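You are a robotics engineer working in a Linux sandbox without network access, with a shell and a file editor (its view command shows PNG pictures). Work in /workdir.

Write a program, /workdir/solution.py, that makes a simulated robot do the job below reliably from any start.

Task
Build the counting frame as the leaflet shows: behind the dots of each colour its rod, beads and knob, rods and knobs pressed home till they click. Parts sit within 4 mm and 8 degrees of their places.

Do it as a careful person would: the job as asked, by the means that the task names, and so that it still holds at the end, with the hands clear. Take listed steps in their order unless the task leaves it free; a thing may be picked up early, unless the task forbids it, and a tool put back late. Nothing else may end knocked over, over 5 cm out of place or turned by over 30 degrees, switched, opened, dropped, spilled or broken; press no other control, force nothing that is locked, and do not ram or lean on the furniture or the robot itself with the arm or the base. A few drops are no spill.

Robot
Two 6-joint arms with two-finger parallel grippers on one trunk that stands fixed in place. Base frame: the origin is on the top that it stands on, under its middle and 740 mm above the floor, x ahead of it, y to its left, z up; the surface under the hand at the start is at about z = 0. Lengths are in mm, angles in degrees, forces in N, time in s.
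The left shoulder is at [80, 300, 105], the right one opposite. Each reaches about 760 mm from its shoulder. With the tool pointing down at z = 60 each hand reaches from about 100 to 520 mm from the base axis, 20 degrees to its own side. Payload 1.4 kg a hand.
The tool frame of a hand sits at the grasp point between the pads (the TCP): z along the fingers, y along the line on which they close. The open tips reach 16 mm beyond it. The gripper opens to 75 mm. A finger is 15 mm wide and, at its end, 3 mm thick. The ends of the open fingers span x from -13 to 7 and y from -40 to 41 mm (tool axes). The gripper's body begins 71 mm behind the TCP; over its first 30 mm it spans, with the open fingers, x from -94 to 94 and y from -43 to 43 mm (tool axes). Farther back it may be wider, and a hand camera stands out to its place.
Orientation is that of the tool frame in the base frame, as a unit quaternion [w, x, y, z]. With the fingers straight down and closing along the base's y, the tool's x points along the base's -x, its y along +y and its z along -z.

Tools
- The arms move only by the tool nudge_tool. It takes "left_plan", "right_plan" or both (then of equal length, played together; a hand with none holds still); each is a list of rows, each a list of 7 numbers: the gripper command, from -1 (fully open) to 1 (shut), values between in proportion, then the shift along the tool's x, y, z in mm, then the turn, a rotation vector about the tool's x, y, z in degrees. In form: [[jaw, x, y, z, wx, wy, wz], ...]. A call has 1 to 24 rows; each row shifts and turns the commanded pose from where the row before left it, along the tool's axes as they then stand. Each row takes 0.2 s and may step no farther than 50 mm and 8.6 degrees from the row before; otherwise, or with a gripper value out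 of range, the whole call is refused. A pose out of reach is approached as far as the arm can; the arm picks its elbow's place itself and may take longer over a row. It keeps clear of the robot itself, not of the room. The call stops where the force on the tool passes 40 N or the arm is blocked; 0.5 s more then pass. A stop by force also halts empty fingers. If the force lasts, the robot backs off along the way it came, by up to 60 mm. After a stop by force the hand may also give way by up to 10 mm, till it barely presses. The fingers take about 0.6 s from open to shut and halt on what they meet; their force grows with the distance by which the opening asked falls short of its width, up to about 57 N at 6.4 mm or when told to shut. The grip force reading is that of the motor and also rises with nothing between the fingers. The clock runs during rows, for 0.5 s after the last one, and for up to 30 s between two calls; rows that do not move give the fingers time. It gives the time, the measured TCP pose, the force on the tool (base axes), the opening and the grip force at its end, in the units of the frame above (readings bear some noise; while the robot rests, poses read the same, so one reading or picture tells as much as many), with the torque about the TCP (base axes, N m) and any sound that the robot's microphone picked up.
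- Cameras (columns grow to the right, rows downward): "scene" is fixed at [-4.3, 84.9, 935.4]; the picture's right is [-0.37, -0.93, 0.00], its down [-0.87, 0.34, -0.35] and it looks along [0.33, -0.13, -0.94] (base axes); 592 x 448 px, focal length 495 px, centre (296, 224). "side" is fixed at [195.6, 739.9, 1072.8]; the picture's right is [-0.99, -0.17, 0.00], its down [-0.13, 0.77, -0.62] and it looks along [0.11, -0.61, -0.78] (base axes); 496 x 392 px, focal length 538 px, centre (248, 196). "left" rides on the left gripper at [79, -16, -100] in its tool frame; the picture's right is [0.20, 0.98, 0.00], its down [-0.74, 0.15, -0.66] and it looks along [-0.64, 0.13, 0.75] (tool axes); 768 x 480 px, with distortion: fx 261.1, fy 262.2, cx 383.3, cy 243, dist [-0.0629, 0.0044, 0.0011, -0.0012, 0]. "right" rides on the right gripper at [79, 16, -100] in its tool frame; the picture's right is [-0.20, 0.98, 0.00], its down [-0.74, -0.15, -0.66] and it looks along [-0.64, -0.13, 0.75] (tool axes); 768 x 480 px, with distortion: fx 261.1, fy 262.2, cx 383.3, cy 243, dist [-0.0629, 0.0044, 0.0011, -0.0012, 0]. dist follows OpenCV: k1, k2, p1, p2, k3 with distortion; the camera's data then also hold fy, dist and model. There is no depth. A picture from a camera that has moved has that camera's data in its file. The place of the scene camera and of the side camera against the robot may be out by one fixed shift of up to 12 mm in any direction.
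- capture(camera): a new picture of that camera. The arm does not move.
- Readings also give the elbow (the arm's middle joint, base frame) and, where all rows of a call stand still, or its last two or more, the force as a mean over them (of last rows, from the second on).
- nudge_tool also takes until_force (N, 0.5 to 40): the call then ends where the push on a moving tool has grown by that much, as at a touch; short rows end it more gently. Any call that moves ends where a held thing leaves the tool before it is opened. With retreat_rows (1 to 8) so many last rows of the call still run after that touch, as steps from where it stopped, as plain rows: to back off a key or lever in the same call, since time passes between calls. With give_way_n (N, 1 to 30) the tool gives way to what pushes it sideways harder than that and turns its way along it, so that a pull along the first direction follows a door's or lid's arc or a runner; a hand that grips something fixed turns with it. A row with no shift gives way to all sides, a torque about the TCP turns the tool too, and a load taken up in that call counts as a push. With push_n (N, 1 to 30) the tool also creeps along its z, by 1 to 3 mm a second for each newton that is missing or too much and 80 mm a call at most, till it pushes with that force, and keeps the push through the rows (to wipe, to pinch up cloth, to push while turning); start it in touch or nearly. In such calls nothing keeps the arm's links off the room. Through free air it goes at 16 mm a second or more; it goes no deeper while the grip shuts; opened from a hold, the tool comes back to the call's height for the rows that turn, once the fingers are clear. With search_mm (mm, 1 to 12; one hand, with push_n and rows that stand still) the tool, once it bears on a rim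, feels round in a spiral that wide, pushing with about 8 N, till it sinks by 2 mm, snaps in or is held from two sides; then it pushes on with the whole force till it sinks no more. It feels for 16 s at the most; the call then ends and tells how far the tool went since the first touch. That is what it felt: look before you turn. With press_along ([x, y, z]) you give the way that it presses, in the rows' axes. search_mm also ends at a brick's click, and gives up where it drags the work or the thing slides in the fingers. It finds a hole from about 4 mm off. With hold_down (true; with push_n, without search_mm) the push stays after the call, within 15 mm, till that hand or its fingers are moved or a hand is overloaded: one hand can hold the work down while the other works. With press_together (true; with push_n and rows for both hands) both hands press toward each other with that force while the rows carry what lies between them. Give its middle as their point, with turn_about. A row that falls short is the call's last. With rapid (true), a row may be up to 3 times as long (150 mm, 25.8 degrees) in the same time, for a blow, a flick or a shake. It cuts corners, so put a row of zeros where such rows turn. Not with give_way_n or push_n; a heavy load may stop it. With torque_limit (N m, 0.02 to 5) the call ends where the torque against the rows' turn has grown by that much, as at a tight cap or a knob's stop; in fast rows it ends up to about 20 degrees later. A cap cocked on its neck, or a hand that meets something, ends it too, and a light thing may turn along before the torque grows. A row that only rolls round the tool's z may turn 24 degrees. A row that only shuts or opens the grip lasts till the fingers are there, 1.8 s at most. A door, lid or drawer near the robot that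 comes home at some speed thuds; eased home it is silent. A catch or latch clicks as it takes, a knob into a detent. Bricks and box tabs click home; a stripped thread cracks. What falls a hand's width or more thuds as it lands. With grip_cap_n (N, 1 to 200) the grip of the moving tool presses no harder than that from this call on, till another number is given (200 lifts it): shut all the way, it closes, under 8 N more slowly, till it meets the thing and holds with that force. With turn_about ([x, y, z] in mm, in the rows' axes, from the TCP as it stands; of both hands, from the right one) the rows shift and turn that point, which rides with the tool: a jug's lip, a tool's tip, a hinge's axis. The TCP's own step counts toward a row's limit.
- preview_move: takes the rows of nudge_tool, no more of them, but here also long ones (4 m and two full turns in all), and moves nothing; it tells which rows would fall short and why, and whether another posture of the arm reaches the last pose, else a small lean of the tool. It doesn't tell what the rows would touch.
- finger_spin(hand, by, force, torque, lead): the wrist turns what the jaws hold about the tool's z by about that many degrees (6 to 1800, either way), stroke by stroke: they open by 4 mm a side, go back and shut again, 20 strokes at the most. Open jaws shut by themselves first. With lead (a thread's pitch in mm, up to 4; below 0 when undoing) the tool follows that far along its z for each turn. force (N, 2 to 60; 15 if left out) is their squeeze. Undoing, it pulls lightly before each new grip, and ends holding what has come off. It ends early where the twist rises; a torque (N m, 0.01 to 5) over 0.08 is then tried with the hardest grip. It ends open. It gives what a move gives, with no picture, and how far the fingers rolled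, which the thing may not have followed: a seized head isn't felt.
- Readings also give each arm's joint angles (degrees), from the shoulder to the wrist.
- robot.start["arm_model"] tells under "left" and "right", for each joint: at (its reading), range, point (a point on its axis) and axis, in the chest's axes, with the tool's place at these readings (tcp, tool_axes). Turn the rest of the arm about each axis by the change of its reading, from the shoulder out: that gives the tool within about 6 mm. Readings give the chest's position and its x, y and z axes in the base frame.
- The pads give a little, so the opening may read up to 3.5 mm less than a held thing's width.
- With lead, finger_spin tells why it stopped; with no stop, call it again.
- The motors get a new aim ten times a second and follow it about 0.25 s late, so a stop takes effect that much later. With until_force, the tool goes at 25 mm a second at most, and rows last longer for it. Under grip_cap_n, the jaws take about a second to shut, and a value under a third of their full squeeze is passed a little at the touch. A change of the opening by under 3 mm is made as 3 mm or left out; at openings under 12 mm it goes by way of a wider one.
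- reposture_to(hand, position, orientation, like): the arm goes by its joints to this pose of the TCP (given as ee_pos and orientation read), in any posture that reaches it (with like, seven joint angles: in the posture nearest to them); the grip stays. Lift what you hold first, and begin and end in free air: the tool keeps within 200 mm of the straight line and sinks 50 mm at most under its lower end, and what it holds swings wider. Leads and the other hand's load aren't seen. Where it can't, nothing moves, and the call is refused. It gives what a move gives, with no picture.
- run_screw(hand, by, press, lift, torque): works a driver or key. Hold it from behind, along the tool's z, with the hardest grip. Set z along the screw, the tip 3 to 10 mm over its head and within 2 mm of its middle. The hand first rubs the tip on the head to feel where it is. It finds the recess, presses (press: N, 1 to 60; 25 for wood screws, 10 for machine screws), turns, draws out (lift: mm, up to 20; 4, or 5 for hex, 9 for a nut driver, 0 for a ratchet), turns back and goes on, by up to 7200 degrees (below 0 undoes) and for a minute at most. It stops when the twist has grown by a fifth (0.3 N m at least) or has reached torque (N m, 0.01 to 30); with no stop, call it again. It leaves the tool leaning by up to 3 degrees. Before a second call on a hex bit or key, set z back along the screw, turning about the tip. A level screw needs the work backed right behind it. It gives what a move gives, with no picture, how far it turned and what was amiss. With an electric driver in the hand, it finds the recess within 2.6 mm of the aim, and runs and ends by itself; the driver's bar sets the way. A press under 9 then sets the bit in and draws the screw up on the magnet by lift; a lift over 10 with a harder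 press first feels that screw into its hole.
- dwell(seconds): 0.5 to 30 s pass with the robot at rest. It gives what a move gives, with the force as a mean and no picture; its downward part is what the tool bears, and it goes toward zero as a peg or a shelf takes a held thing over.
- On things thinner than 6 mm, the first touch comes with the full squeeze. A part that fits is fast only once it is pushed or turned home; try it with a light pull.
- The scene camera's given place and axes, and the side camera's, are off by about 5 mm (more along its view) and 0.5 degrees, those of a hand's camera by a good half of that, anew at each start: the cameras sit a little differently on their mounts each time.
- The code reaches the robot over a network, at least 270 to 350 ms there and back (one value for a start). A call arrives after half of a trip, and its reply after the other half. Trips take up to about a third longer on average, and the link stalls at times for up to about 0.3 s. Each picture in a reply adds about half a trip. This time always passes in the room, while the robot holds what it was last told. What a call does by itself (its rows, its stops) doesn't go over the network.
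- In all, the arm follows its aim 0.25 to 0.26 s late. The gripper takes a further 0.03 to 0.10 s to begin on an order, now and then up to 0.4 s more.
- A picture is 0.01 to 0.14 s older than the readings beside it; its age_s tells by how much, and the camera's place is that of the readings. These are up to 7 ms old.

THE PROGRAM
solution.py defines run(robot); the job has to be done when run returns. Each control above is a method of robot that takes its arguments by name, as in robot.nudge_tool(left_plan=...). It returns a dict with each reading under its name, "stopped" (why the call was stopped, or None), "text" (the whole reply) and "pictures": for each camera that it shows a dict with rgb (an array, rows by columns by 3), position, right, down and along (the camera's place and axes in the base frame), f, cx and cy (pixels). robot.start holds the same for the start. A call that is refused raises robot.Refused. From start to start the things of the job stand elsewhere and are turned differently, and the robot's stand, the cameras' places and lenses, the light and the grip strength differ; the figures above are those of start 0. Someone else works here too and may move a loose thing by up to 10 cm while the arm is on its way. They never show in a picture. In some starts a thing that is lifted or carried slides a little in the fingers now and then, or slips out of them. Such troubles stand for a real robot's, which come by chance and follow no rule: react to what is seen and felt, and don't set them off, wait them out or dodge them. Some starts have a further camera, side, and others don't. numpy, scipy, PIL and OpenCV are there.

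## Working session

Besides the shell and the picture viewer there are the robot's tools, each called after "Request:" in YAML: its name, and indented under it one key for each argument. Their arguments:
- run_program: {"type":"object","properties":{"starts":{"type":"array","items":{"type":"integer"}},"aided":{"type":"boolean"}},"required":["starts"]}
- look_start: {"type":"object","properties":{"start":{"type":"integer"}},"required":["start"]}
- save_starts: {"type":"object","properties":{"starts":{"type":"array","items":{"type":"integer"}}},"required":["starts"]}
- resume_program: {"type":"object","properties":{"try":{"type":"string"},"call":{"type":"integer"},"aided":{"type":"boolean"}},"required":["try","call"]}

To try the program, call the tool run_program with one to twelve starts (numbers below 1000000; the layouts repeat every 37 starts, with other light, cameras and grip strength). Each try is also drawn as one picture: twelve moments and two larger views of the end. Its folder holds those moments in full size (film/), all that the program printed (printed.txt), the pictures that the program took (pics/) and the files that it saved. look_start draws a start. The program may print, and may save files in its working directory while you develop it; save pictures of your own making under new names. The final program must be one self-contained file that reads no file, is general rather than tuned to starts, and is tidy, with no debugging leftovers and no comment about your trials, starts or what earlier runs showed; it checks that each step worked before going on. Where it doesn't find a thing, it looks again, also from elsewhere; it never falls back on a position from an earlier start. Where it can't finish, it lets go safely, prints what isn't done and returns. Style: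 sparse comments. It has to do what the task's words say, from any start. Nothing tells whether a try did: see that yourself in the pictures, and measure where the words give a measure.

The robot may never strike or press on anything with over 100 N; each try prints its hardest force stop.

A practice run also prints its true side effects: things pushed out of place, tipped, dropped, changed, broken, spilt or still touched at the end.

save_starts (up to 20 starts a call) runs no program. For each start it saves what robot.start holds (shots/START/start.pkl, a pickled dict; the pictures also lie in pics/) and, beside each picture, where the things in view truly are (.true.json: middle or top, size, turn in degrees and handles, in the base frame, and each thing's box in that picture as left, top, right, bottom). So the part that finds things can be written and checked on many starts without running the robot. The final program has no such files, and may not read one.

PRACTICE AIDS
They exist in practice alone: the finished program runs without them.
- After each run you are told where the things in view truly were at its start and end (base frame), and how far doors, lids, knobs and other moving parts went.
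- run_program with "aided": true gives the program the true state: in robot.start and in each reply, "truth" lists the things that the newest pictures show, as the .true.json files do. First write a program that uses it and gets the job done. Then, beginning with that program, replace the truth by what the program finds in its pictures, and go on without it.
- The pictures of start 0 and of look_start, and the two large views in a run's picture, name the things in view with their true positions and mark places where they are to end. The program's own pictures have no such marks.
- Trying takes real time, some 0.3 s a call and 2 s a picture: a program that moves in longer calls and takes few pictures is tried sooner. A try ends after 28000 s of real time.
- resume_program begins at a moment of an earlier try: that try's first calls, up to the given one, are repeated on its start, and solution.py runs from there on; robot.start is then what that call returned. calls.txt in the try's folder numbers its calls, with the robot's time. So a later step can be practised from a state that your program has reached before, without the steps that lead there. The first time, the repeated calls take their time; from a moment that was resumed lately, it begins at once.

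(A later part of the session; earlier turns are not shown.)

```bash
cd /workdir && cat p2_vision.py
```

```text
# ---------------------------------------------------------------- the parts (mm)

COLOURS = ("red", "yellow", "green", "blue")
BASE_HALF, BASE_TOP = np.array([145.0, 55.0]), 36.0
HOLE_RADIUS, HOLE_DEPTH = 6.3, 17.7
DOT_RADIUS, DOT_STEP, DOT_ROW = 4.7, 13.2, -37.0
ROD_RADIUS, PEG_RADIUS, PEG_LENGTH = 6.0, 4.0, 11.0
BEAD_RADIUS, BEAD_CORE, BEAD_HEIGHT = 22.5, 10.0, 34.0
KNOB_RADIUS = 14.6
TRAY_HALF, TRAY_FLOOR, TRAY_TOP, TRAY_WALL = np.array([154.0, 100.0]), 5.0, 22.0, 6.0
RACK_FLOOR, RACK_TOP = 9.0, 35.0


def socket(colour):
    return np.array([70.0 * COLOURS.index(colour) - 105, 7, BASE_TOP])


def beads_for(colour):
    return COLOURS.index(colour) + 1


def rod_length(colour):
    return 22 + BEAD_HEIGHT * beads_for(colour) + PEG_LENGTH


def dots(colour):
    n = beads_for(colour)
    return np.array([[socket(colour)[0] + (i - (n - 1) / 2) * DOT_STEP, DOT_ROW, BASE_TOP] for i in range(n)])


def lattice(*axes):
    """All combinations of values; each axis is given as (reach, step)."""
    values = [np.arange(-round(reach / step), round(reach / step) + 1) * step for reach, step in axes]
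    return np.array(list(itertools.product(*values)), float)


def spokes(n):
    a = np.arange(n) * 2 * np.pi / n
    return np.stack([np.cos(a), np.sin(a), 0 * a], 1)


# An outline is a list of (kind of pixel inside, points, outward normals), as seen from an eye.

def disc_outline(kind, centre, radius, n):
    return [(kind, centre + radius * spokes(n), spokes(n))]


def round_outline(kind, eye, radius, half_height, core=0.0, power=2.0, n=60):
    """A turned body whose profile is a superellipse of this power, set out from the axis by core."""
    across, dual = spokes(n) @ align(UP, unit(-eye)).T, power / (power - 1)
    axes, distance = np.array([radius - core, half_height]), max(norm(eye), 2 * radius)
    lean = np.full((n, 1), radius / distance)
    for _ in range(3):
        N = across * np.sqrt(1 - lean ** 2) + unit(eye) * lean
        u = np.c_[norm(N[:, :2], axis=1), abs(N[:, 2])] * axes
        u = (u / norm(u, dual, axis=1, keepdims=True)) ** (dual - 1) * axes
        P = (core + u[:, :1]) * unit(N * [1, 1, 0]) + u[:, 1:] * np.sign(N[:, 2:]) * UP
        lean = (P * N).sum(1, keepdims=True) / distance
    return [(kind, P, N)]


def bead_outline(colour, eye):
    return round_outline(colour, eye, BEAD_RADIUS, BEAD_HEIGHT / 2, BEAD_CORE)


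def knob_outline(colour, eye):
    """Its glossy rim mirrors the ground, so a knob looks smaller than it is, the more so the darker its colour."""
    return round_outline(colour, eye, *[KNOB_RADIUS - (1.2 if colour == "blue" else 0.6)] * 2, power=2.5, n=48)


def held_outline(part, width, eye):
    """A bead or knob between the fingers. The side toward the palm lies in deep shade, and a bead is squashed."""
    if part.kind == "knob":
        (_, P, N), = round_outline(part.colour, eye, KNOB_RADIUS - 0.2, KNOB_RADIUS - 0.2, power=2.5, n=72)
    else:
        (_, P, N), = part.outline(eye)
        P = P * [1, min((width + 2) / (2 * BEAD_RADIUS), 1), 1]
    shade = N[:, 0] > 0.3
    return [(part.colour, P[~shade], N[~shade]), ("dark", P[shade], N[shade])]


def tube_outline(kind, eye, foot, radius, low, high, ends, step=2.5):
    flat = (eye - foot) * [1, 1, 0]
    toward, s = unit(flat), min(radius / max(norm(flat), 1e-6), 1.0)
    heights = np.arange(low + 1.5, high - 1, step)[:, None] * UP
    out = []
    for side in (-1, 1):
        N = toward * s + side * np.sqrt(1 - s * s) * np.cross(UP, toward)
        out.append((kind, foot + radius * N + heights, np.tile(N, (len(heights), 1))))
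    for z, way in ends:
        ring = spokes(12) @ turn(2, heading(toward)).T
        N = ring[(ring @ toward) * (1 if (eye[2] - foot[2] - z) * way < 0 else -1) > 0.4]
        out.append((kind, foot + z * UP + radius * N, N))
    return out


def peg_outline(colour, eye, top=np.zeros(3)):
    neck = top - PEG_LENGTH * UP
    arc = spokes(16)[np.arange(-3, 4)] @ turn(2, heading(eye - top)).T
    above = eye[2] > neck[2]
    rim = (colour, neck + PEG_RADIUS * arc, UP - arc) if above else (colour, neck + ROD_RADIUS * arc, UP + 0 * arc)
    return tube_outline("wood", eye, top, PEG_RADIUS, -PEG_LENGTH, -1, [(-1, 1)], 1.5) + [rim, rim]


def rod_outline(colour, eye, foot=np.zeros(3), low=0.0, high=None):
    """A rod with its foot at this place, of whose shaft only the stretch from low to high shows."""
    length = rod_length(colour)
    return (tube_outline(colour, eye, foot, ROD_RADIUS, low, high or length - PEG_LENGTH, [(low, -1)] * 2)
            + peg_outline(colour, eye, foot + length * UP))


def box_outline(eye, half, top, corner):
    out = []
    for axis, side in itertools.product((0, 1), (-1, 1)):
        along = np.arange(corner - half[1 - axis], half[1 - axis] - corner + 1, 4.0)
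        P = np.zeros((len(along), 3))
        P[:, 1 - axis], P[:, axis] = along, side * half[axis]
        P[:, 2] = 0 if eye[axis] * side > half[axis] else top
        out.append(("wood", P, np.tile(side * np.eye(3)[axis], (len(P), 1))))
    return out


def tray_outline(eye):
    return box_outline(eye, TRAY_HALF, TRAY_TOP, 16)


def board_outline(eye, open_holes):
    out = box_outline(eye, BASE_HALF, BASE_TOP, 5)
    for colour in COLOURS:
        if colour in open_holes:
            out += disc_outline("hole", socket(colour), HOLE_RADIUS, 16)
        for dot in dots(colour):
            out += disc_outline(colour, dot, DOT_RADIUS, 8)
    return out


# A finger, level by level: z, the x of its slanting back, its inner and its outer y from the pad.
FINGER = np.array([[14, -6, 0.6, 2.5], [0, -17, 0.2, 4.9], [-13.7, -27, 0.7, 7.3], [-43, -58, 3, 19.8],
                   [-55, -80, 3.5, 24.6], [-68, -94, 3.5, 24.6]])
FINGER_FRONT = 7.0


def finger_at(z):
    return [np.interp(-z, -FINGER[:, 0], FINGER[:, i]) for i in (1, 2, 3)]


def finger_outline(width, eye):
    out = []
    z = np.arange(11.0, -44, -2)
    back, inner, outer = finger_at(z)
    for side in (-1, 1):
        way = np.tile([0.0, side, 0], (len(z), 1))
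        out.append(("dark", np.c_[0 * z + FINGER_FRONT, side * (width / 2 + outer), z], way))
        out.append(("dark", np.c_[back, side * (width / 2 + inner), z][z > -30], -way[z > -30]))
        out.append(("dark", np.tile([FINGER_FRONT, side * (width / 2 + 1.4), 13.7], (4, 1)), np.tile(UP, (4, 1))))
    return out


def hand_hulls(width):
    hulls = [np.array(list(itertools.product((-94, 7), (-62, 62), (-62, -99))), float)]
    for side, i in itertools.product((-1, 1), range(len(FINGER) - 1)):
        hulls.append(np.array([[x, side * (width / 2 + y), z] for z, back, inner, outer in FINGER[i:i + 2]
                               for x in (back, FINGER_FRONT) for y in (inner, outer)]))
    return hulls


def string(a, b, radius, step):
    """Balls (x, y, z, radius) in a row from a to b."""
    a, b = np.asarray(a, float), np.asarray(b, float)
    P = np.linspace(a, b, 2 + int(norm(b - a) / step))
    return np.c_[P, np.full(len(P), radius)]


def moved(T, balls):
    return np.c_[apply(T, balls[:, :3]), balls[:, 3]]


@functools.lru_cache(None)
def hand_balls(width, camera):
    balls, camera = [], np.array(camera)
    for side, z in itertools.product((-1, 1), np.arange(13.0, -66, -8.5)):
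        back, inner, outer = finger_at(z)
        r, y = (outer - inner) / 2, side * (width + inner + outer) / 2
        balls.append(string([back + r, y, z], [FINGER_FRONT - r, y, z], r, 9 + r))
    for y, z in itertools.product(np.linspace(-37, 37, 6), (-72, -90)):
        balls.append(string([-86, y, z], [-1, y, z], 10, 16))
    return np.vstack(balls + [string([-45, 0, -110], [-45, 0, -200], 33, 25),
                              string([-10, 0, -135], camera + [10, 0, -14], 12, 16), [[*camera + [10, 0, -12], 25]]])


class Part:
    """A rod, bead or knob. T is the pose of a rod's foot, or of the middle of a bead or knob."""
    RADIUS = {"rod": ROD_RADIUS, "bead": BEAD_RADIUS, "knob": KNOB_RADIUS}
    BELOW = {"rod": 0.0, "bead": BEAD_HEIGHT / 2, "knob": KNOB_RADIUS}

    def __init__(self, kind, colour, T=np.eye(4)):
        self.kind, self.colour, self.T = kind, colour, T
        self.name, self.radius, self.below = colour + " " + kind, self.RADIUS[kind], self.BELOW[kind]

    @property
    def place(self):
        return self.T[:3, 3]

    @property
    def tip(self):
        return apply(self.T, -self.below * UP)

    def at(self, T):
        return Part(self.kind, self.colour, T)

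    def outline(self, eye):
        return {"rod": rod_outline, "bead": bead_outline, "knob": knob_outline}[self.kind](self.colour, eye)

    def balls(self):
        if self.kind == "rod":
            return moved(self.T, string(5 * UP, (rod_length(self.colour) - 5) * UP, ROD_RADIUS + 0.5, 8))
        return np.array([[*self.place, self.radius]])

    def hull(self, eye):
        return apply(self.T, np.vstack([P for _, P, _ in self.outline(apply(inv(self.T), eye))]))


# ---------------------------------------------------------------- pictures

CELL = 3.0
GROUND = np.stack(np.meshgrid(np.arange(20, 620, CELL), np.arange(-800, 560, CELL), [0.0], indexing="ij"), -1)[:, :, 0]


class Fit:
    """A fitted pose, in the camera's frame (X) and the base frame (T), and how many outline points bear it out."""

    def __init__(self, X, T, information, seen, found):
        self.X, self.T, self.information, self.seen, self.found = X, T, information, seen.sum(), found.sum()
        self.share, self.shown = self.found / max(self.seen, 1), seen.mean()


class View:
    """A picture, its pixels sorted into kinds, and outlines fitted to it."""

    def __init__(self, picture):
        self.focal = np.array([picture["f"], picture.get("fy", picture["f"])])
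        self.middle = np.array([picture["cx"], picture["cy"]]) - 0.5
        self.dist = np.array(picture.get("dist", np.zeros(5)), float)
        axes = np.c_[picture["right"], picture["down"], picture["along"]]
        self.T = pose(picture["position"], Rotation.from_matrix(axes).as_matrix())
        self.raw = picture["rgb"]  #DBG
        self.rgb = cv2.GaussianBlur(np.asarray(picture["rgb"], np.float32), (0, 0), 0.6)
        log, value = np.log(self.rgb + 8), self.rgb.max(2)
        r, b = log[..., 0] - log[..., 1], log[..., 2] - log[..., 1]
        self.chroma = np.dstack([r, b])
        maps = {"red": ramp(r, 0.5, 0.8) * ramp(b, -0.75, -0.55),
                "yellow": ramp(-b, 0.7, 1.0) * ramp(r, -0.15, 0) * ramp(-r, -0.7, -0.5),
                "green": ramp(-r - b / 2, 0.28, 0.55) * ramp(-b, 0.1, 0.3) * ramp(-r, -0.08, 0.08),
                "blue": ramp(b - r, 0.05, 0.5) * ramp(b, -0.05, 0.12),
                "dark": 1.5 * np.log(160 / np.clip(value, 30, 160)),
                "hole": 1 - ramp(value / cv2.medianBlur(value.astype(np.uint8), 61).clip(1), 0.5, 0.8)}
        maps["wood"] = ramp(r - b, 0.28, 0.42) * ramp(r, 0.03, 0.11) * (1 - maps["red"]) * (1 - maps["yellow"])
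        self.maps = {kind: m.astype(np.float32) for kind, m in maps.items()}
        self.shape, self.soft = value.shape, {}
        self.clear = np.ones(self.shape, np.float32)

    def pixel(self, P):
        z = np.maximum(P[..., 2], 1e-3)
        x, y = P[..., 0] / z, P[..., 1] / z
        k1, k2, p1, p2, _ = self.dist
        r2 = np.minimum(x * x + y * y, 9)
        gain = 1 + k1 * r2 + k2 * r2 * r2
        u = x * gain + 2 * p1 * x * y + p2 * (r2 + 2 * x * x)
        v = y * gain + p1 * (r2 + 2 * y * y) + 2 * p2 * x * y
        return np.clip(np.stack([u, v], -1) * self.focal + self.middle, -3000, 3000)

    def project(self, points):
        return self.pixel(apply(inv(self.T), points))

    @staticmethod
    def sample(image, uv):
        uv = np.asarray(uv, np.float32)
        flat = uv.reshape(-1, uv.shape[-2], 2)
        return cv2.remap(image, flat, None, cv2.INTER_LINEAR).reshape(uv.shape[:-1] + image.shape[2:])

    def ground(self, image, z):
        """The image as a map of the table, for things at this height."""
        return self.sample(image, self.project(GROUND + z * UP))

    def hide(self, hulls, margin=2):
        """Leave out the pixels that these convex things (points in the base frame) cover."""
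        mask = np.ones(self.shape, np.uint8)
        for P in hulls:
            P = apply(inv(self.T), P)
            P = P[P[:, 2] > 5]
            if len(P) > 2:
                cv2.fillConvexPoly(mask, cv2.convexHull(np.rint(self.pixel(P)).astype(np.int32)), 0)
        view = copy.copy(self)
        view.clear = self.clear * cv2.erode(mask, np.ones((2 * margin + 1,) * 2))
        return view

    def whole(self):
        view = copy.copy(self)
        view.clear = np.ones_like(self.clear)
        return view

    def without(self, parts):
        return self.hide([part.hull(self.T[:3, 3]) for part in parts])

    def painted(self, part):
        """The share of the part's colour where it ought to show, or 0 if little of that is in view."""
        outside = self.whole().hide([part.hull(self.T[:3, 3])], 0).clear
        inside = cv2.erode(1 - outside, np.ones((3, 3))) > 0
        shown = inside & (self.clear > 0)
        return (self.maps[part.colour][shown] > 0.4).mean() if shown.sum() > max(0.25 * inside.sum(), 20) else 0

    def edges(self, kind, P, N, reach):
        """How far outward the true edge lies from each outline point, and how a shift of the point moves it."""
        uv = self.pixel(P)
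        along = unit(self.pixel(P + 0.1 * unit(np.cross(N, P))) - uv)
        out = along[:, ::-1] * [1, -1]
        slope = np.stack([((self.pixel(P + 0.01 * e) - uv) * out).sum(1) * 100 for e in np.eye(3)], 1)
        flip = np.sign((slope * N).sum(1))[:, None]
        out, slope = out * flip, slope * flip
        steps, k = np.arange(-reach - 2.5, reach + 2.6, 0.5), 5
        inside = self.sample(self.maps[kind], uv[:, None] + steps[:, None] * out[:, None])
        total = np.cumsum(np.pad(inside, ((0, 0), (1, 0))), 1)
        i = np.arange(k, len(steps) - k)
        contrast = (total[:, i] - total[:, i - k] - total[:, i + k + 1] + total[:, i + 1]) / k
        best = np.argmax(contrast - 0.15 * abs(steps[i]) / reach, 1)
        offset, near = steps[i][best], np.arange(-2.5, 2.6, 0.5)
        for _ in range(2):
            spots = uv[:, None] + (offset[:, None] + near)[..., None] * out[:, None]
            colours = self.sample(self.rgb, spots) ** 2 / 128
            a, b = colours[:, :2].mean(1), colours[:, -2:].mean(1)
            noise = 9 * np.eye(3) + 0.02 * (a[:, :, None] * a[:, None] + b[:, :, None] * b[:, None])
            probe = np.linalg.solve(noise, (a - b)[..., None])[..., 0]
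            mix = ((colours - b[:, None]) * probe[:, None]).sum(2) / np.maximum(((a - b) * probe).sum(1), 1e-3)[:, None]
            offset = offset + np.clip((np.clip(mix[:, 1:-1], -0.1, 1.1).mean(1) - 0.5) * 4.5, -1.5, 1.5)
        seen = (self.sample(self.clear, uv[:, None] + near[:, None] * out[:, None]).min(1) > 0.99) & (P[:, 2] > 20)
        found = seen & (contrast.max(1) > 0.35) & (self.sample(self.clear, spots).min(1) > 0.99)
        return offset, slope, seen, found

    def fit(self, outline, T, spread, start=None, reaches=(6, 4, 2, 2), swell=0.02):
        """Lay outline(eye) on the picture's edges, beginning at the pose start, if one is given.

        spread is the doubt in the pose T (mm, degrees), swell that in how fat the thing looks (pixels)."""
        prior = np.diag(np.r_[spread, swell] ** -2.0)
        X0, X = inv(self.T) @ T, inv(self.T) @ (T if start is None else start)
        for reach in reaches:
            parts, rows = {}, []
            for kind, P, N in outline(inv(X)[:3, 3]):
                parts.setdefault(kind, []).append(np.c_[P, N])
            for kind, pieces in parts.items():
                P, N = np.hsplit(np.vstack(pieces), 2)
                if len(P):
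                    offset, slope, seen, found = self.edges(kind, apply(X, P), N @ X[:3, :3].T, reach)
                    slope = slope @ X[:3, :3]
                    rows.append(np.c_[slope, np.radians(np.cross(P, slope)), np.ones(len(P)), offset, seen, found])
            rows = np.vstack(rows)
            J, (offset, seen, found) = rows[:, :7], rows[:, 7:].T
            drift, x = np.r_[twist(inv(X0) @ X), 0], np.zeros(7)
            for k in range(8):
                weight = found / (1 + ((offset - J @ x) / max(0.8, reach * 0.85 ** k)) ** 2) ** 2
                information = J.T @ (J * weight[:, None])
                x = np.linalg.solve(information + prior, J.T @ (weight * offset) - prior @ drift)
            X = X @ pose(x[:3], rotation(x[3:6]))
        self.swell = x[6], np.sqrt(np.average((offset - J @ x) ** 2, weights=weight + 1e-9))  #DBG
        return Fit(X, self.T @ X, information[:6, :6], seen, found * (abs(offset - J @ x) < 1.3))

    def match(self, outline, poses, gap):
        """How well the outline matches at each of many poses near one another; gap is in pixels."""
        score, poses = np.zeros(len(poses)), inv(self.T) @ poses
        for kind, P, N in outline(inv(poses[len(poses) // 2])[:3, 3]):
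            if len(P):
                if kind not in self.soft:
                    self.soft[kind] = cv2.GaussianBlur(self.maps[kind], (0, 0), 1.5)
                uv, beyond = (self.pixel(Q @ poses[:, :3, :3].transpose(0, 2, 1) + poses[:, None, :3, 3])
                              for Q in (P, P + 0.1 * N))
                a, b = (uv + d * unit(beyond - uv) for d in (-gap, gap))
                step = np.tanh(self.sample(self.soft[kind], a) - self.sample(self.soft[kind], b))
                score += (step * self.sample(self.clear, a) * self.sample(self.clear, b)).sum(1)
        return score

    def best_of(self, outline, poses, gap=3.5):
        return poses[np.argmax(self.match(outline, poses, gap))]

    def swung(self, T, reach, step, roll=0):
        """The poses that T would have if the camera were turned by up to so many degrees."""
        swings = pose([0, 0, 0], rotation(lattice((reach, step), (reach, step), (roll, 3))))
        return self.T @ swings @ inv(self.T) @ T

    def search(self, outline, T, spread, guesses, tries):
        """The best of the fits that begin at the best few guesses, each well apart from the others."""
        score, fits = self.match(outline, guesses, 3.5), []
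        spots = self.project(guesses[:, :3, 3])
        while len(fits) < tries and not any(fit.share > 0.9 for fit in fits):
            best = score.argmax()
            fits.append(self.fit(outline, T, spread, guesses[best], (8, 5, 3, 2, 2), 0.3))
            score[norm(spots - spots[best], axis=1) < 10] = -np.inf
        return max(fits, key=lambda fit: fit.found * fit.share)


def flat(x, y, yaw):
    return pose(np.stack([x, y, 0 * np.asarray(x)], -1), turn(2, yaw))


def on_table(T):
    return flat(T[0, 3], T[1, 3], heading(T[:3, 0]))


def around(T, reach, step, swing=(0, 1)):
    """Poses on the level round T, and turned by up to the swing."""
    return T @ flat(*lattice((reach, step), (reach, step), swing).T)


def peaks(score, least, most):
    """Cells of the highest local peaks of a map."""
    cells = np.argwhere((score >= cv2.dilate(score, np.ones((9, 9)))) & (score > least))
    return [tuple(cell) for cell in sorted(cells, key=lambda cell: -score[tuple(cell)])[:most]]


def blur(image, mm):
    return cv2.GaussianBlur(image, (0, 0), mm / CELL)


def sight_racked(view, rod, lean=3.0):
    """Fit a rod that stands in the rack, where it can lean a little."""
    sunk = RACK_TOP - RACK_FLOOR
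    T, G = rod.T @ pose(sunk * UP), lattice((10, 2), (10, 2), (lean, 3), (lean, 3))
    guesses = T @ pose(G[:, :3] * [1, 1, 0], turn(0, G[:, 2]) @ turn(1, G[:, 3]))
    outline = functools.partial(rod_outline, rod.colour, foot=-sunk * UP, low=sunk)
    fit = view.fit(outline, T, [8, 8, 1, lean, lean, 0.01], view.best_of(outline, guesses), swell=1)
    fit.T = fit.T @ pose(-sunk * UP)
    return fit


def sight_loose(view, part, reach=10):
    if part.kind == "rod":
        return sight_racked(view, part, 1.4)
    start = view.best_of(part.outline, around(part.T, reach, 2))
    return view.fit(part.outline, part.T, [8, 8, 2, 0.3, 0.3, 0.01], start, (5, 3, 2), 0.15 if part.kind == "bead" else 0.5)


def spot_parts(view):
    """Loose parts in a picture, each with a rating of the sighting."""
    found = []
    for kind, colour in itertools.product(Part.RADIUS, COLOURS):
        part = Part(kind, colour)
        rest = RACK_FLOOR if kind == "rod" else TRAY_FLOOR + part.below
        heights = np.arange(RACK_TOP + 5, rod_length(colour) - 5, 9) if kind == "rod" else [rest]
        painted = np.mean([view.ground(view.maps[colour] * view.clear, z) for z in heights], 0)
        for cell in peaks(blur(painted, 0.6 * part.radius) - blur(painted, 1.5 * part.radius), 0.15, 7):
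            T = pose(GROUND[cell] + rest * UP)
            sight = view.T[:3, 3] - T[:3, 3]
            if sight[2] > 0.4 * norm(sight):
                fit = sight_loose(view, part.at(T), 6)
                if fit.shown > 0.55 and fit.share > 0.66 and abs(fit.T[2, 3] - rest) < 7:
                    found.append((fit.share * fit.shown - norm(sight) / 4000, part.at(pose([*fit.T[:2, 3], rest]))))
    return found


def spot_board(view, outline, headings=np.arange(0, 360, 2.0)):
    """Search a picture for the board. Returns the best fit, or None."""
    maps = {kind: blur(view.ground(view.maps[kind], BASE_TOP), 2) for kind in COLOURS + ("wood", "hole")}
    corners = lattice((140, 35), (50, 25), (0, 1))
    rim = corners[(abs(corners[:, :2]) == [140, 50]).any(1)]
    marks = [("wood", rim * [0.97, 0.92, 0], 2.0), ("wood", rim * [1.1, 1.28, 0], -2.0),
             ("hole", np.array([socket(colour) for colour in COLOURS]), 1.0)]
    marks += [(colour, dots(colour), 0.2 * beads_for(colour)) for colour in COLOURS]
    cells = np.argwhere(blur(maps["wood"], 12) > 0.3)
    best, yaws = np.zeros(GROUND.shape[:2], np.float32), np.zeros(GROUND.shape[:2])
    padded = {kind: np.pad(image, 70) for kind, image in maps.items()}
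    for yaw in headings:
        score = 0
        for kind, P, weight in marks:
            offsets = np.rint(P @ turn(2, yaw).T / CELL).astype(int)[:, :2] + 70
            stride = [padded[kind].shape[1], 1]
            score = score + weight * padded[kind].take((offsets @ stride)[:, None] + cells @ stride).mean(0)
        better = tuple(cells[score > best[tuple(cells.T)]].T)
        yaws[better] = yaw
        np.maximum.at(best, tuple(cells.T), score)
    fits = [view.fit(outline, flat(*GROUND[cell][:2], yaws[cell]), [8, 8, 4, 1, 1, 3]) for cell in peaks(best, 1.5, 3)]
    return max([fit for fit in fits if fit.found > 110 and fit.share > 0.5], key=lambda fit: fit.found, default=None)


def spot_wall(view, board):
    """The y of the wall on the right, where the table's colour ends."""
    chroma, clear = view.ground(view.chroma, 0), view.ground(view.clear, 0) > 0.99
    near = clear & (norm(GROUND - board[:3, 3], axis=2) < 220) & (view.ground(view.maps["wood"], 0) < 0.1)
    table = np.median(chroma[near], 0)
    bare = clear & (abs(blur(chroma, 3) - table) < [0.06, 0.15]).all(2)
    end = GROUND[0, np.argmax(cv2.erode(bare.astype(np.uint8), np.ones((7, 1))).sum(0) > 15), 1]
    return min(end, board[1, 3] - 200)


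def spot_tray(views, near):
    T = flat(near[0], near[1], 0)
    fits = [view.search(tray_outline, T, [50, 50, 0.1, 0.1, 0.1, 20], around(T, 55, 5, (24, 2)), 3) for view in views]
    return max([fit for fit in fits if fit.found > 70 and fit.share > 0.6], key=lambda fit: fit.found, default=None)
```

```bash
cd /workdir && cat p3_arm.py p4_room.py
```

```text
# ---------------------------------------------------------------- the arms

class Trouble(Exception):
    """A step did not work."""


class Arm:
    """One arm. Its methods take true poses and joints; the error model turns them into the motors' own."""
    PARK = np.array([0.0, -28, 74, 60, 0, 0])
    # Degrees by which friction holds each joint back: unloaded, and more for each N m.
    FRICTION = np.array([[0.23, 0.12, 0.1, 0.26, 0.33, 0.4], [0, 0.08, 0.08, 0.27, 1.0, 0]])
    STIFFNESS = np.array([80.0, 80, 80, 10, 10, 10])
    BACKLASH = np.array([0.12, 0, 0, 0, 0, 0])
    # Joint offsets (degrees), sag (degrees per N m), and the camera's turn about and shift against the TCP.
    USUAL = np.r_[np.zeros(6), 0, 0.1, 0.3, 0.4, 0.65, 0, np.zeros(6)]
    DOUBT = np.r_[[3.0] * 6, 1e-3, 0.08, 0.15, 0.3, 0.4, 1e-3, [0.35] * 3, [0.6] * 3]

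    def __init__(self, robot, side):
        start = robot.start
        self.robot, self.side = robot, side
        self.kin = Kinematics(start["arm_model"][side], np.array(start["chest position"], float))
        self.errors, self.stickiness = self.USUAL.copy(), np.ones(6)
        self.opening, self.held, self.taken, self.clicked = 75.0, None, None, False
        self.read, self.play = 0.0, np.zeros(6)
        self.take_readings(start)
        self.aim = self.read.copy()
        self.mount = inv(self.kin.forward(self.read)) @ View(start["pictures"][side]).T

    def take_readings(self, reply):
        quaternion = np.roll(reply[self.side + "_orientation"], -1)
        read = self.kin.inverse(pose(reply[self.side + "_ee_pos"], Rotation.from_quat(quaternion).as_matrix()))
        if np.isnan(read).any():
            read = np.delete(reply[self.side + "_joint angles"], 2) - [0, 0, 0, 0, 90, 0]
        self.read, self.play = read, np.clip(self.play + self.read - read, -self.BACKLASH, self.BACKLASH)
        self.width, self.reply = reply[self.side + "_grip_width"], reply
        self.clicked |= any("heard" in line and "snap" in line for line in reply.get("text", "").splitlines())
        CALLS.append((reply['time_s'], self.side, self.opening, self.width, reply[self.side + '_grasp_force'], reply[self.side + '_force'], reply[self.side + '_ee_pos'], extra(reply), read, reply[self.side + '_moment'], getattr(self, 'sent', None)))  #DBG
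        if extra(reply) and 'pictures' in reply and reply is not self.robot.start: print('   !!', reply['time_s'], extra(reply))  #DBG

    def bend(self, q, errors=None):
        errors = self.errors if errors is None else errors
        return errors[:6] + errors[6:12] * self.kin.loads(q)

    def lens(self, errors=None):
        """The camera in the tool's frame."""
        errors = self.errors if errors is None else errors
        return pose(errors[15:], rotation(errors[12:15])) @ self.mount

    @property
    def joints(self):
        return self.read + self.play + self.bend(self.read)

    @property
    def tool(self):
        return self.kin.forward(self.joints)

    @property
    def load(self):
        """The held part, in the base frame."""
        return self.held.at(self.tool @ self.held.T)

    @property
    def gripping(self):
        return self.opening == 0 and self.width > 5

    def carrying(self, T):
        """The tool pose that puts the held part's lower end at this pose."""
        return T @ pose(self.held.below * UP) @ inv(self.held.T)

    def friction(self, q):
        return self.stickiness * (self.FRICTION[0] + self.FRICTION[1] * abs(self.kin.loads(q)))

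    def as_read(self, q):
        return q - self.bend(q - self.bend(q))

    def room(self, q):
        return self.kin.room(q - self.errors[:6])

    def link_balls(self, q):
        """Middles and radii of the balls that cover the arm above its hand."""
        _, P, wrist = self.kin.chain(q)
        shoulder, elbow, pitch, centre = np.moveaxis(P[..., None, :], -3, 0)
        s = np.linspace(0.1, 1, 7)[:, None]
        middles = [shoulder + s * (elbow - shoulder), elbow + s * (pitch - elbow),
                   centre + np.array([[0], [35], [68]]) * wrist[..., None, :, 0]]
        return np.concatenate(middles, -2), np.array([40.0] * 6 + [55, 58] + [48] * 6 + [40] * 3)

    def balls(self, q):
        hand = np.vstack([string([-45, 0, -80], [-45, 0, -170], 70, 50), [[0, 0, -20, 55], [95, 0, -112, 45]]])
        return np.vstack([np.column_stack(self.link_balls(q)), moved(self.kin.forward(q), hand), self.column()])

    def column(self):
        return string(self.kin.foot, self.kin.foot + 105 * UP, 55, 50)

    def send(self, aims, **options):
        """Play these joint aims, one a row."""
        if not (self.kin.room(aims) > -9).all():
            raise Trouble("the %s arm cannot reach there" % self.side)
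        jaw = float(np.clip(1 - self.opening / 37.5, -1, 1))
        for i in range(0, len(aims), 24):
            T = self.kin.forward(np.vstack([self.aim, aims[i:i + 24]]))
            steps = inv(T[:-1]) @ T[1:]
            rows = np.c_[np.full(len(steps), jaw), steps[:, :3, 3], rotvec(steps[:, :3, :3])]
            self.sent = aims[i:i + 24][-1].copy()  #DBG
            try:
                self.take_readings(self.robot.nudge_tool(**{self.side + "_plan": rows.tolist()}, **options))
            except self.robot.Refused as refusal:
                self.reset_aim()
                raise Trouble("a move was refused: %s" % refusal)
            self.aim = aims[i:i + 24][-1].copy()
            if self.reply["stopped"]:
                self.aim = self.read.copy()
                raise Trouble("the %s arm was stopped: %s" % (self.side, self.reply["stopped"]))

    def reset_aim(self):
        self.aim = self.read.copy()
        with contextlib.suppress(self.robot.Refused):
            self.take_readings(self.robot.reposture_to(
                hand=self.side, position=list(self.reply[self.side + "_ee_pos"]),
                orientation=list(self.reply[self.side + "_orientation"]),
                like=list(self.reply[self.side + "_joint angles"])))

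    def rows_along(self, path, speed):
        """Joints row by row, eased at both ends."""
        path = np.vstack([self.joints, path])
        if np.isnan(path).any():
            raise Trouble("the %s arm cannot reach there" % self.side)
        T = self.kin.forward(path)
        turned = norm(rotvec(T[:-1, :3, :3].transpose(0, 2, 1) @ T[1:, :3, :3]), axis=1)
        lengths = np.max([norm(np.diff(T[:, :3, 3], axis=0), axis=1), 5.5 * turned,
                          5.5 * abs(np.diff(path, axis=0)).max(1)], 0)
        way = np.r_[0, np.cumsum(lengths + 1e-6)]
        steps = [min(1.5, speed)]
        while 2 * sum(steps) < way[-1]:
            steps.append(min(steps[-1] * 1.5 + 1, speed))
        marks = np.cumsum(steps + steps[::-1]) * way[-1] / (2 * sum(steps))
        return np.stack([np.interp(marks, way, joint) for joint in path.T], 1)

    def led(self, rows):
        """Aims for these rows, each joint led by as much as friction and backlash hold it back, and its last way."""
        rows, rest, aims = self.as_read(rows), self.read + self.play, []
        lags = self.friction(rows) + self.BACKLASH
        lead, way = np.clip(self.aim - rest, -lags[0], lags[0]), np.zeros(6)
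        for q, following, lag in zip(rows, np.vstack([rows[1:], rows[-1]]), lags):
            going = abs(following - rest) > 0.06
            way = np.where(going, np.sign(following - rest), way)
            lead = np.where(going, way * lag, lead)
            rest = np.where(going, q, rest)
            aims.append(rest + lead)
        return np.array(aims), way

    def follow(self, path, speed=30, free=True):
        """Go along a joint path. free: it ends in free air."""
        aims, way = self.led(self.rows_along(path, speed))
        self.send(aims)
        if free:
            self.reckon(way)

    def reckon(self, way):
        """In free air a joint trails its aim by its friction alone, which corrects the reckoning of both."""
        friction = self.friction(self.read)
        surplus = (self.aim - self.read - way * friction) * abs(way)
        lag = self.aim - self.read - surplus + 0.3 * np.clip(surplus, -1, 1)
        self.aim = self.read + np.clip(lag, -1.3 * friction - 0.05, 1.3 * friction + 0.05)
        self.stickiness = np.clip(self.stickiness + 0.15 * way * np.clip(surplus, -1, 1), 0.65, 1.5)

    def glide(self, goal, speed=6, free=True):
        """Go the straight way to a pose."""
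        here = self.tool
        shift, spin = goal[:3, 3] - here[:3, 3], rotvec(goal[:3, :3] @ here[:3, :3].T)
        s = np.linspace(0, 1, 2 + int(max(norm(shift) / 8, norm(spin) / 3)))[1:, None]
        self.follow(self.kin.inverse(pose(here[:3, 3] + s * shift, rotation(s * spin) @ here[:3, :3])), speed, free)

    def inch(self, point, stops, free=False):
        """Take this point of the tool through these places by the three stiff joints alone, which is more exact."""
        q, here, rows = self.joints, apply(self.tool, point), []
        for stop in stops:
            rows += list(np.linspace(here, stop, 2 + int(norm(stop - here) / 1.5))[1:]) + [stop]
            here = stop
        rows, path = np.array(rows), np.tile(q, (len(rows), 1))
        for _ in range(3):
            path[:, :3] += (rows - (self.kin.forward(path) @ np.r_[point, 1])[:, :3]) @ inv(self.kin.jacobian(q, point)[:3])
        aims, way = self.led(path)
        self.send(np.c_[aims[:, :3], np.tile(self.aim[3:], (len(path), 1))])
        if free:
            self.reckon(way * [1, 1, 1, 0, 0, 0])

    def lead_for(self, q, force, point):
        """Degrees by which the aim must lead each joint for the tool to push with this force at this point."""
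        return self.kin.jacobian(q, point) @ force * 0.0573 * (57.3 / self.STIFFNESS + self.errors[6:12])

    def give(self):
        """Millimetres by which the aim must sink for each newton of downward push."""
        return self.lead_for(self.joints, UP, np.zeros(3)) @ self.kin.jacobian(self.joints, np.zeros(3))[:, 2]

    def grip(self, opening, rows=5, **options):
        self.opening = opening
        with contextlib.suppress(Trouble):
            return self.send(np.tile(self.aim, (rows, 1)), **options)
        self.send(np.tile(self.aim, (rows, 1)), **options)

    def look(self):
        view = View(self.robot.capture(camera=self.side)["pictures"][self.side])
        view.T = self.tool @ self.lens()
        view.note = dict(tool=self.tool, width=self.width, side=self.side, arm=self)  #DBG
        return view.hide([apply(self.tool, P) for P in hand_hulls(self.width)], 3)

    def find_fingers(self, views):
        """Correct the camera's place on the hand by where the open fingers show."""
        view = View(dict(self.robot.start["pictures"][self.side], rgb=np.mean([v.rgb for v in views], 0)))
        view.T = self.mount
        outline = functools.partial(finger_outline, self.width)
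        start = view.best_of(outline, pose(lattice((12, 1.2), (12, 1.2), (8, 4))), 3)
        fit = view.fit(outline, np.eye(4), [3, 3, 4, 0.02, 0.02, 0.02], start, (5, 3, 2, 2))
        if fit.share > 0.4:
            self.mount = inv(fit.X)


def fit_errors(arms, groups):
    """Fit the arms' error models to sightings (arm, joints read, fit), grouped by where the board stood."""
    shots = [(k, *shot) for k, group in enumerate(groups) for shot in group]
    guesses = [on_table(group[0][2].T) for group in groups]
    roots = [np.linalg.cholesky(inv(0.1 * inv(fit.information + 1e-3 * np.eye(6)) + np.diag([0.5] * 3 + [0.015] * 3))).T
             for *_, fit in shots]
    split = 18 * len(arms)

    def unpack(x):
        return ({arm: Arm.USUAL + Arm.DOUBT * e for arm, e in zip(arms, x[:split].reshape(-1, 18))},
                [guess @ flat(*b * [30, 30, 6]) for guess, b in zip(guesses, x[split:].reshape(-1, 3))])

    def misfit(x):
        (errors, boards), out = unpack(x), [x]
        for (k, arm, q, fit), root in zip(shots, roots):
            camera = arm.kin.forward(q + arm.bend(q, errors[arm])) @ arm.lens(errors[arm])
            out.append(root @ twist(inv(camera @ fit.X) @ boards[k]))
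        return np.concatenate(out)

    x = least_squares(misfit, np.zeros(split + 3 * len(groups)), max_nfev=4).x
    x = least_squares(misfit, x, loss="cauchy", f_scale=2.5, max_nfev=6).x
    errors, boards = unpack(x)
    for arm in arms:
        arm.errors = errors[arm]
    return boards[-1]


# ---------------------------------------------------------------- the room

class Room:
    """What stands where, and ways for an arm between it all."""
    POLE = string([0, 0, 20], [-60, 0, 700], 50, 60)
    PACE = np.array([7.0, 7, 6, 4, 3.5, 2])

    def __init__(self, arms):
        self.arms, self.board = arms, None
        self.loose, self.fitted, self.trays, self.rack = [], [], [], np.zeros((0, 4))
        self.floor, self.back, self.left, self.right = 195.0, 450.0, 900.0, -430.0
        self.random = np.random.default_rng(0)

    def built(self, colour=None):
        """The parts that sit on the board, in the base frame."""
        return [part.at(self.board @ part.T) for part in self.fitted if colour in (None, part.colour)]

    def spots(self, part, besides=None):
        """The part at each free spot in the trays."""
        taken = np.vstack([self.rack[:, :2], [[0, 0]]] + [p.place[:2] for p in self.loose if p is not besides])
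        places = [p for tray in self.trays for p in apply(tray, lattice((105, 35), (45, 45), (0, 1)))]
        return [part.at(pose(p + (TRAY_FLOOR + part.below) * UP)) for p in places if norm(taken - p[:2], axis=1).min() > 58]

    def clearance(self, arm, q, opening, held=None, skip=(), low=False):
        """Least gap round the arm at each posture. low: the fingertips and the held part may go down to the work."""
        if len(q) > 100:
            return np.concatenate([self.clearance(arm, q[i:i + 100], opening, held, skip, low) for i in range(0, len(q), 100)])
        hand = hand_balls(round(opening), tuple(arm.mount[:3, 3]))
        tips, bare = hand[:, 2] > -16, len(hand)
        if held is not None:
            hand = np.vstack([hand, held.balls()])
            tips = np.r_[tips, np.ones(len(hand) - len(tips), bool)]
        T, (links, radii), n = arm.kin.forward(q), arm.link_balls(q), len(hand)
        P = np.concatenate([hand[:, :3] @ T[:, :3, :3].transpose(0, 2, 1) + T[:, None, :3, 3], links], 1)
        x, y, z = np.moveaxis(P, -1, 0)

        def gap_to(balls, points):
            gaps = cdist(points.reshape(-1, 3), balls[:, :3]) - balls[:, 3]
            return gaps.min(1, initial=999).reshape(points.shape[:2])

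        others = [other.balls(Arm.PARK if low else other.joints) + [0, 0, 0, 10] for other in self.arms if other is not arm]
        parts = [part.balls() for part in self.loose if part not in skip]
        parts += [moved(self.board, part.balls()) for part in self.fitted if part not in skip]
        gap = np.min([gap_to(np.vstack([self.POLE] + others + parts), P), y - self.right,
                      np.maximum((self.back - x) * 0.85 + z * 0.53, np.minimum(z - 270, self.back + 150 - x))], 0)
        # The robot keeps its hands off its own columns by its readings, and with a wide margin.
        column = inv(arm.kin.forward(q - arm.errors[:6])) @ np.c_[arm.column()[:, :3], np.ones(len(arm.column()))].T
        column = cdist(column[:, :3].transpose(0, 2, 1).reshape(-1, 3), hand[:, :3]).reshape(len(q), -1, n).min(1)
        near = [gap[:, :n], column - np.where(hand[:, 0] < 20, 76, 52), np.maximum(self.left - y, z - 90)[:, :n],
                norm(P[:, :n, None] - links[:, None, 1:7:2], axis=3).min(2) - 45]
        for tray in self.trays:
            rim = abs(box_gap(abs(apply(inv(tray), P[:, :n])[..., :2]) - TRAY_HALF + 14) - 14 + TRAY_WALL / 2) - TRAY_WALL / 2
            near.append(np.where(np.arange(n) < bare, box_gap(np.stack([rim, z[:, :n] - TRAY_TOP], -1)), 99))
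        gap[:, :n] = np.min(near, 0)
        beneath = np.minimum(z[:, :n] - self.floor, gap_to(self.rack, P[:, :n]))
        if self.board is not None:
            beneath = np.minimum(beneath, box_gap(abs(apply(inv(self.board), P[:, :n])) - [*BASE_HALF, BASE_TOP]))
        gap[:, :n] = np.minimum(gap[:, :n], np.where(tips & low, 99, beneath))
        return (gap - np.r_[hand[:, 3], radii]).min(1)

    def leg(self, a, b):
        return np.linspace(a, b, 2 + int(norm((b - a) * self.PACE) / 7))

    def waypoints(self, arm, ends):
        points = []
        for q in ends:
            T = arm.kin.forward(q)
            ways = unit(np.array([UP, -T[:3, 2], T[:3, 0] - T[:3, 2], T[:3, 0] * [1, 1, 0]]))
            points += list(arm.kin.inverse(shifted(T, np.vstack([ways * 45, ways * 95]))))
            points += [q - [0, lift, 0, 0, 0, 0] for lift in (8, 18, 35)]
        mix = self.random.uniform(-0.1, 1.1, (60, 1)).clip(0, 1)
        spread = self.random.uniform([-12, -50, -20, -15, -10, -10], [12, 0, 25, 15, 10, 10], (60, 6))
        points = np.array(points + [Arm.PARK] + list(ends[0] + mix * (ends[1] - ends[0]) + spread))
        return points[arm.room(points) > 2]

    def route(self, arm, goal, opening):
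        """The cheapest way to a posture, as legs (joints, least gap); nearness to things costs much."""
        def gaps(q):
            return self.clearance(arm, q, opening, arm.held)

        ends = np.array([arm.joints, goal])
        least = min(4, gaps(ends).min() - 1.5)
        nodes = self.waypoints(arm, ends)
        nodes = np.vstack([ends, nodes[gaps(nodes) > max(least, 4)]])
        cost = cdist(nodes * self.PACE, nodes * self.PACE) + 50
        tight = np.full(cost.shape, np.nan)
        for count in itertools.count():
            # Legs are checked only when a way would use them; unchecked ones grow dearer, so the search ends.
            total, before = dijkstra(cost * np.where(np.isnan(tight), 1.03 ** count, 1), indices=0, return_predecessors=True)
            if np.isinf(total[1]) or count > 400:
                raise Trouble("no free way for the %s arm" % arm.side)
            way = [1]
            while way[0]:
                way.insert(0, before[way[0]])
            legs = list(zip(way, way[1:]))
            fresh = [leg for leg in legs if np.isnan(tight[leg])]
            if not fresh:
                return [(nodes[j], tight[i, j]) for i, j in legs]
            for i, j in fresh:
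                gap = gaps(self.leg(nodes[i], nodes[j]))
                tight[i, j] = tight[j, i] = gap.min()
                cost[i, j] += 0.3 * (np.maximum(24 - gap, 0) ** 2).sum() if gap.min() > least else np.inf
                cost[j, i] = cost[i, j]

    def travel(self, arm, goal):
        opening = arm.width if arm.held else max(arm.opening, arm.width)
        for q, gap in self.route(arm, goal, opening):
            arm.follow(self.leg(arm.joints, q)[1:], np.clip(1.5 * gap, 10, 32))

    def burden(self, arm, poses, opening, held=None, skip=(), push=0):
        """How awkward each run of tool poses (runs by rows) is, with a push at its end; inf where it cannot be done."""
        q = arm.kin.inverse(poses)
        room, out = arm.room(q).min(1), np.full(len(q), np.inf)
        if push:
            room = np.minimum(room, arm.room(q[:, -1] + arm.lead_for(q[:, -1], -push * UP, np.zeros(3))) + 5)
        able = room > 2.5
        if able.any():
            gap = self.clearance(arm, q[able].reshape(-1, 6), opening, held, skip, True).reshape(able.sum(), -1).min(1)
            out[able] = (np.maximum(20 - gap, 0) ** 2 / 10 + np.maximum(13 - room[able], 0) ** 2 / 12
                         + (abs(q[able, -1, 4:]) @ [0.04, 0.01]) + np.where(gap > 1, 0, np.inf))
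        return out

    def lookouts(self, arm, points, reach, steep, level=False):
        """Free postures from which the hand's camera has these points well in view. level: as at work."""
        middle = np.mean(points, 0)
        q = self.random.uniform([-30, -35, 40, 35, -55, -100], [30, 60, 130, 80, 55, 100], (40000, 6))
        q[:, 0] += heading(middle - arm.kin.foot)
        T = arm.kin.forward(q)
        cameras = T @ arm.lens()
        sights = (np.array(points)[:, None] - cameras[:, :3, 3])
        x, y, z = np.einsum("nji,pnj->ipn", cameras[:, :3, :3], sights)
        distance = norm(sights.mean(0), axis=1)
        good = (((abs(x) < 1.1 * z) & (y > -0.8 * z) & (y < 0.15 * z)).all(0) & (-sights.mean(0)[:, 2] > steep * distance)
                & (distance > reach[0]) & (distance < reach[1]) & (T[:, 2, 3] > self.floor + 30) & (arm.room(q) > 8))
        q = q[good & (abs(T[:, 2, 1]) < (0.2 if level else 0.7))][:200]
        return q[self.clearance(arm, q, 75, arm.held) > 20] if len(q) else q

    def varied(self, postures, count, besides=()):
        """Some of these postures, as unlike one another as may be."""
        chosen = list(besides) or list(postures[:1])
        while len(chosen) < min(count, len(postures)) + len(besides):
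            chosen.append(postures[cdist(postures * self.PACE, np.array(chosen) * self.PACE).min(1).argmax()])
        return chosen[len(besides):]
```

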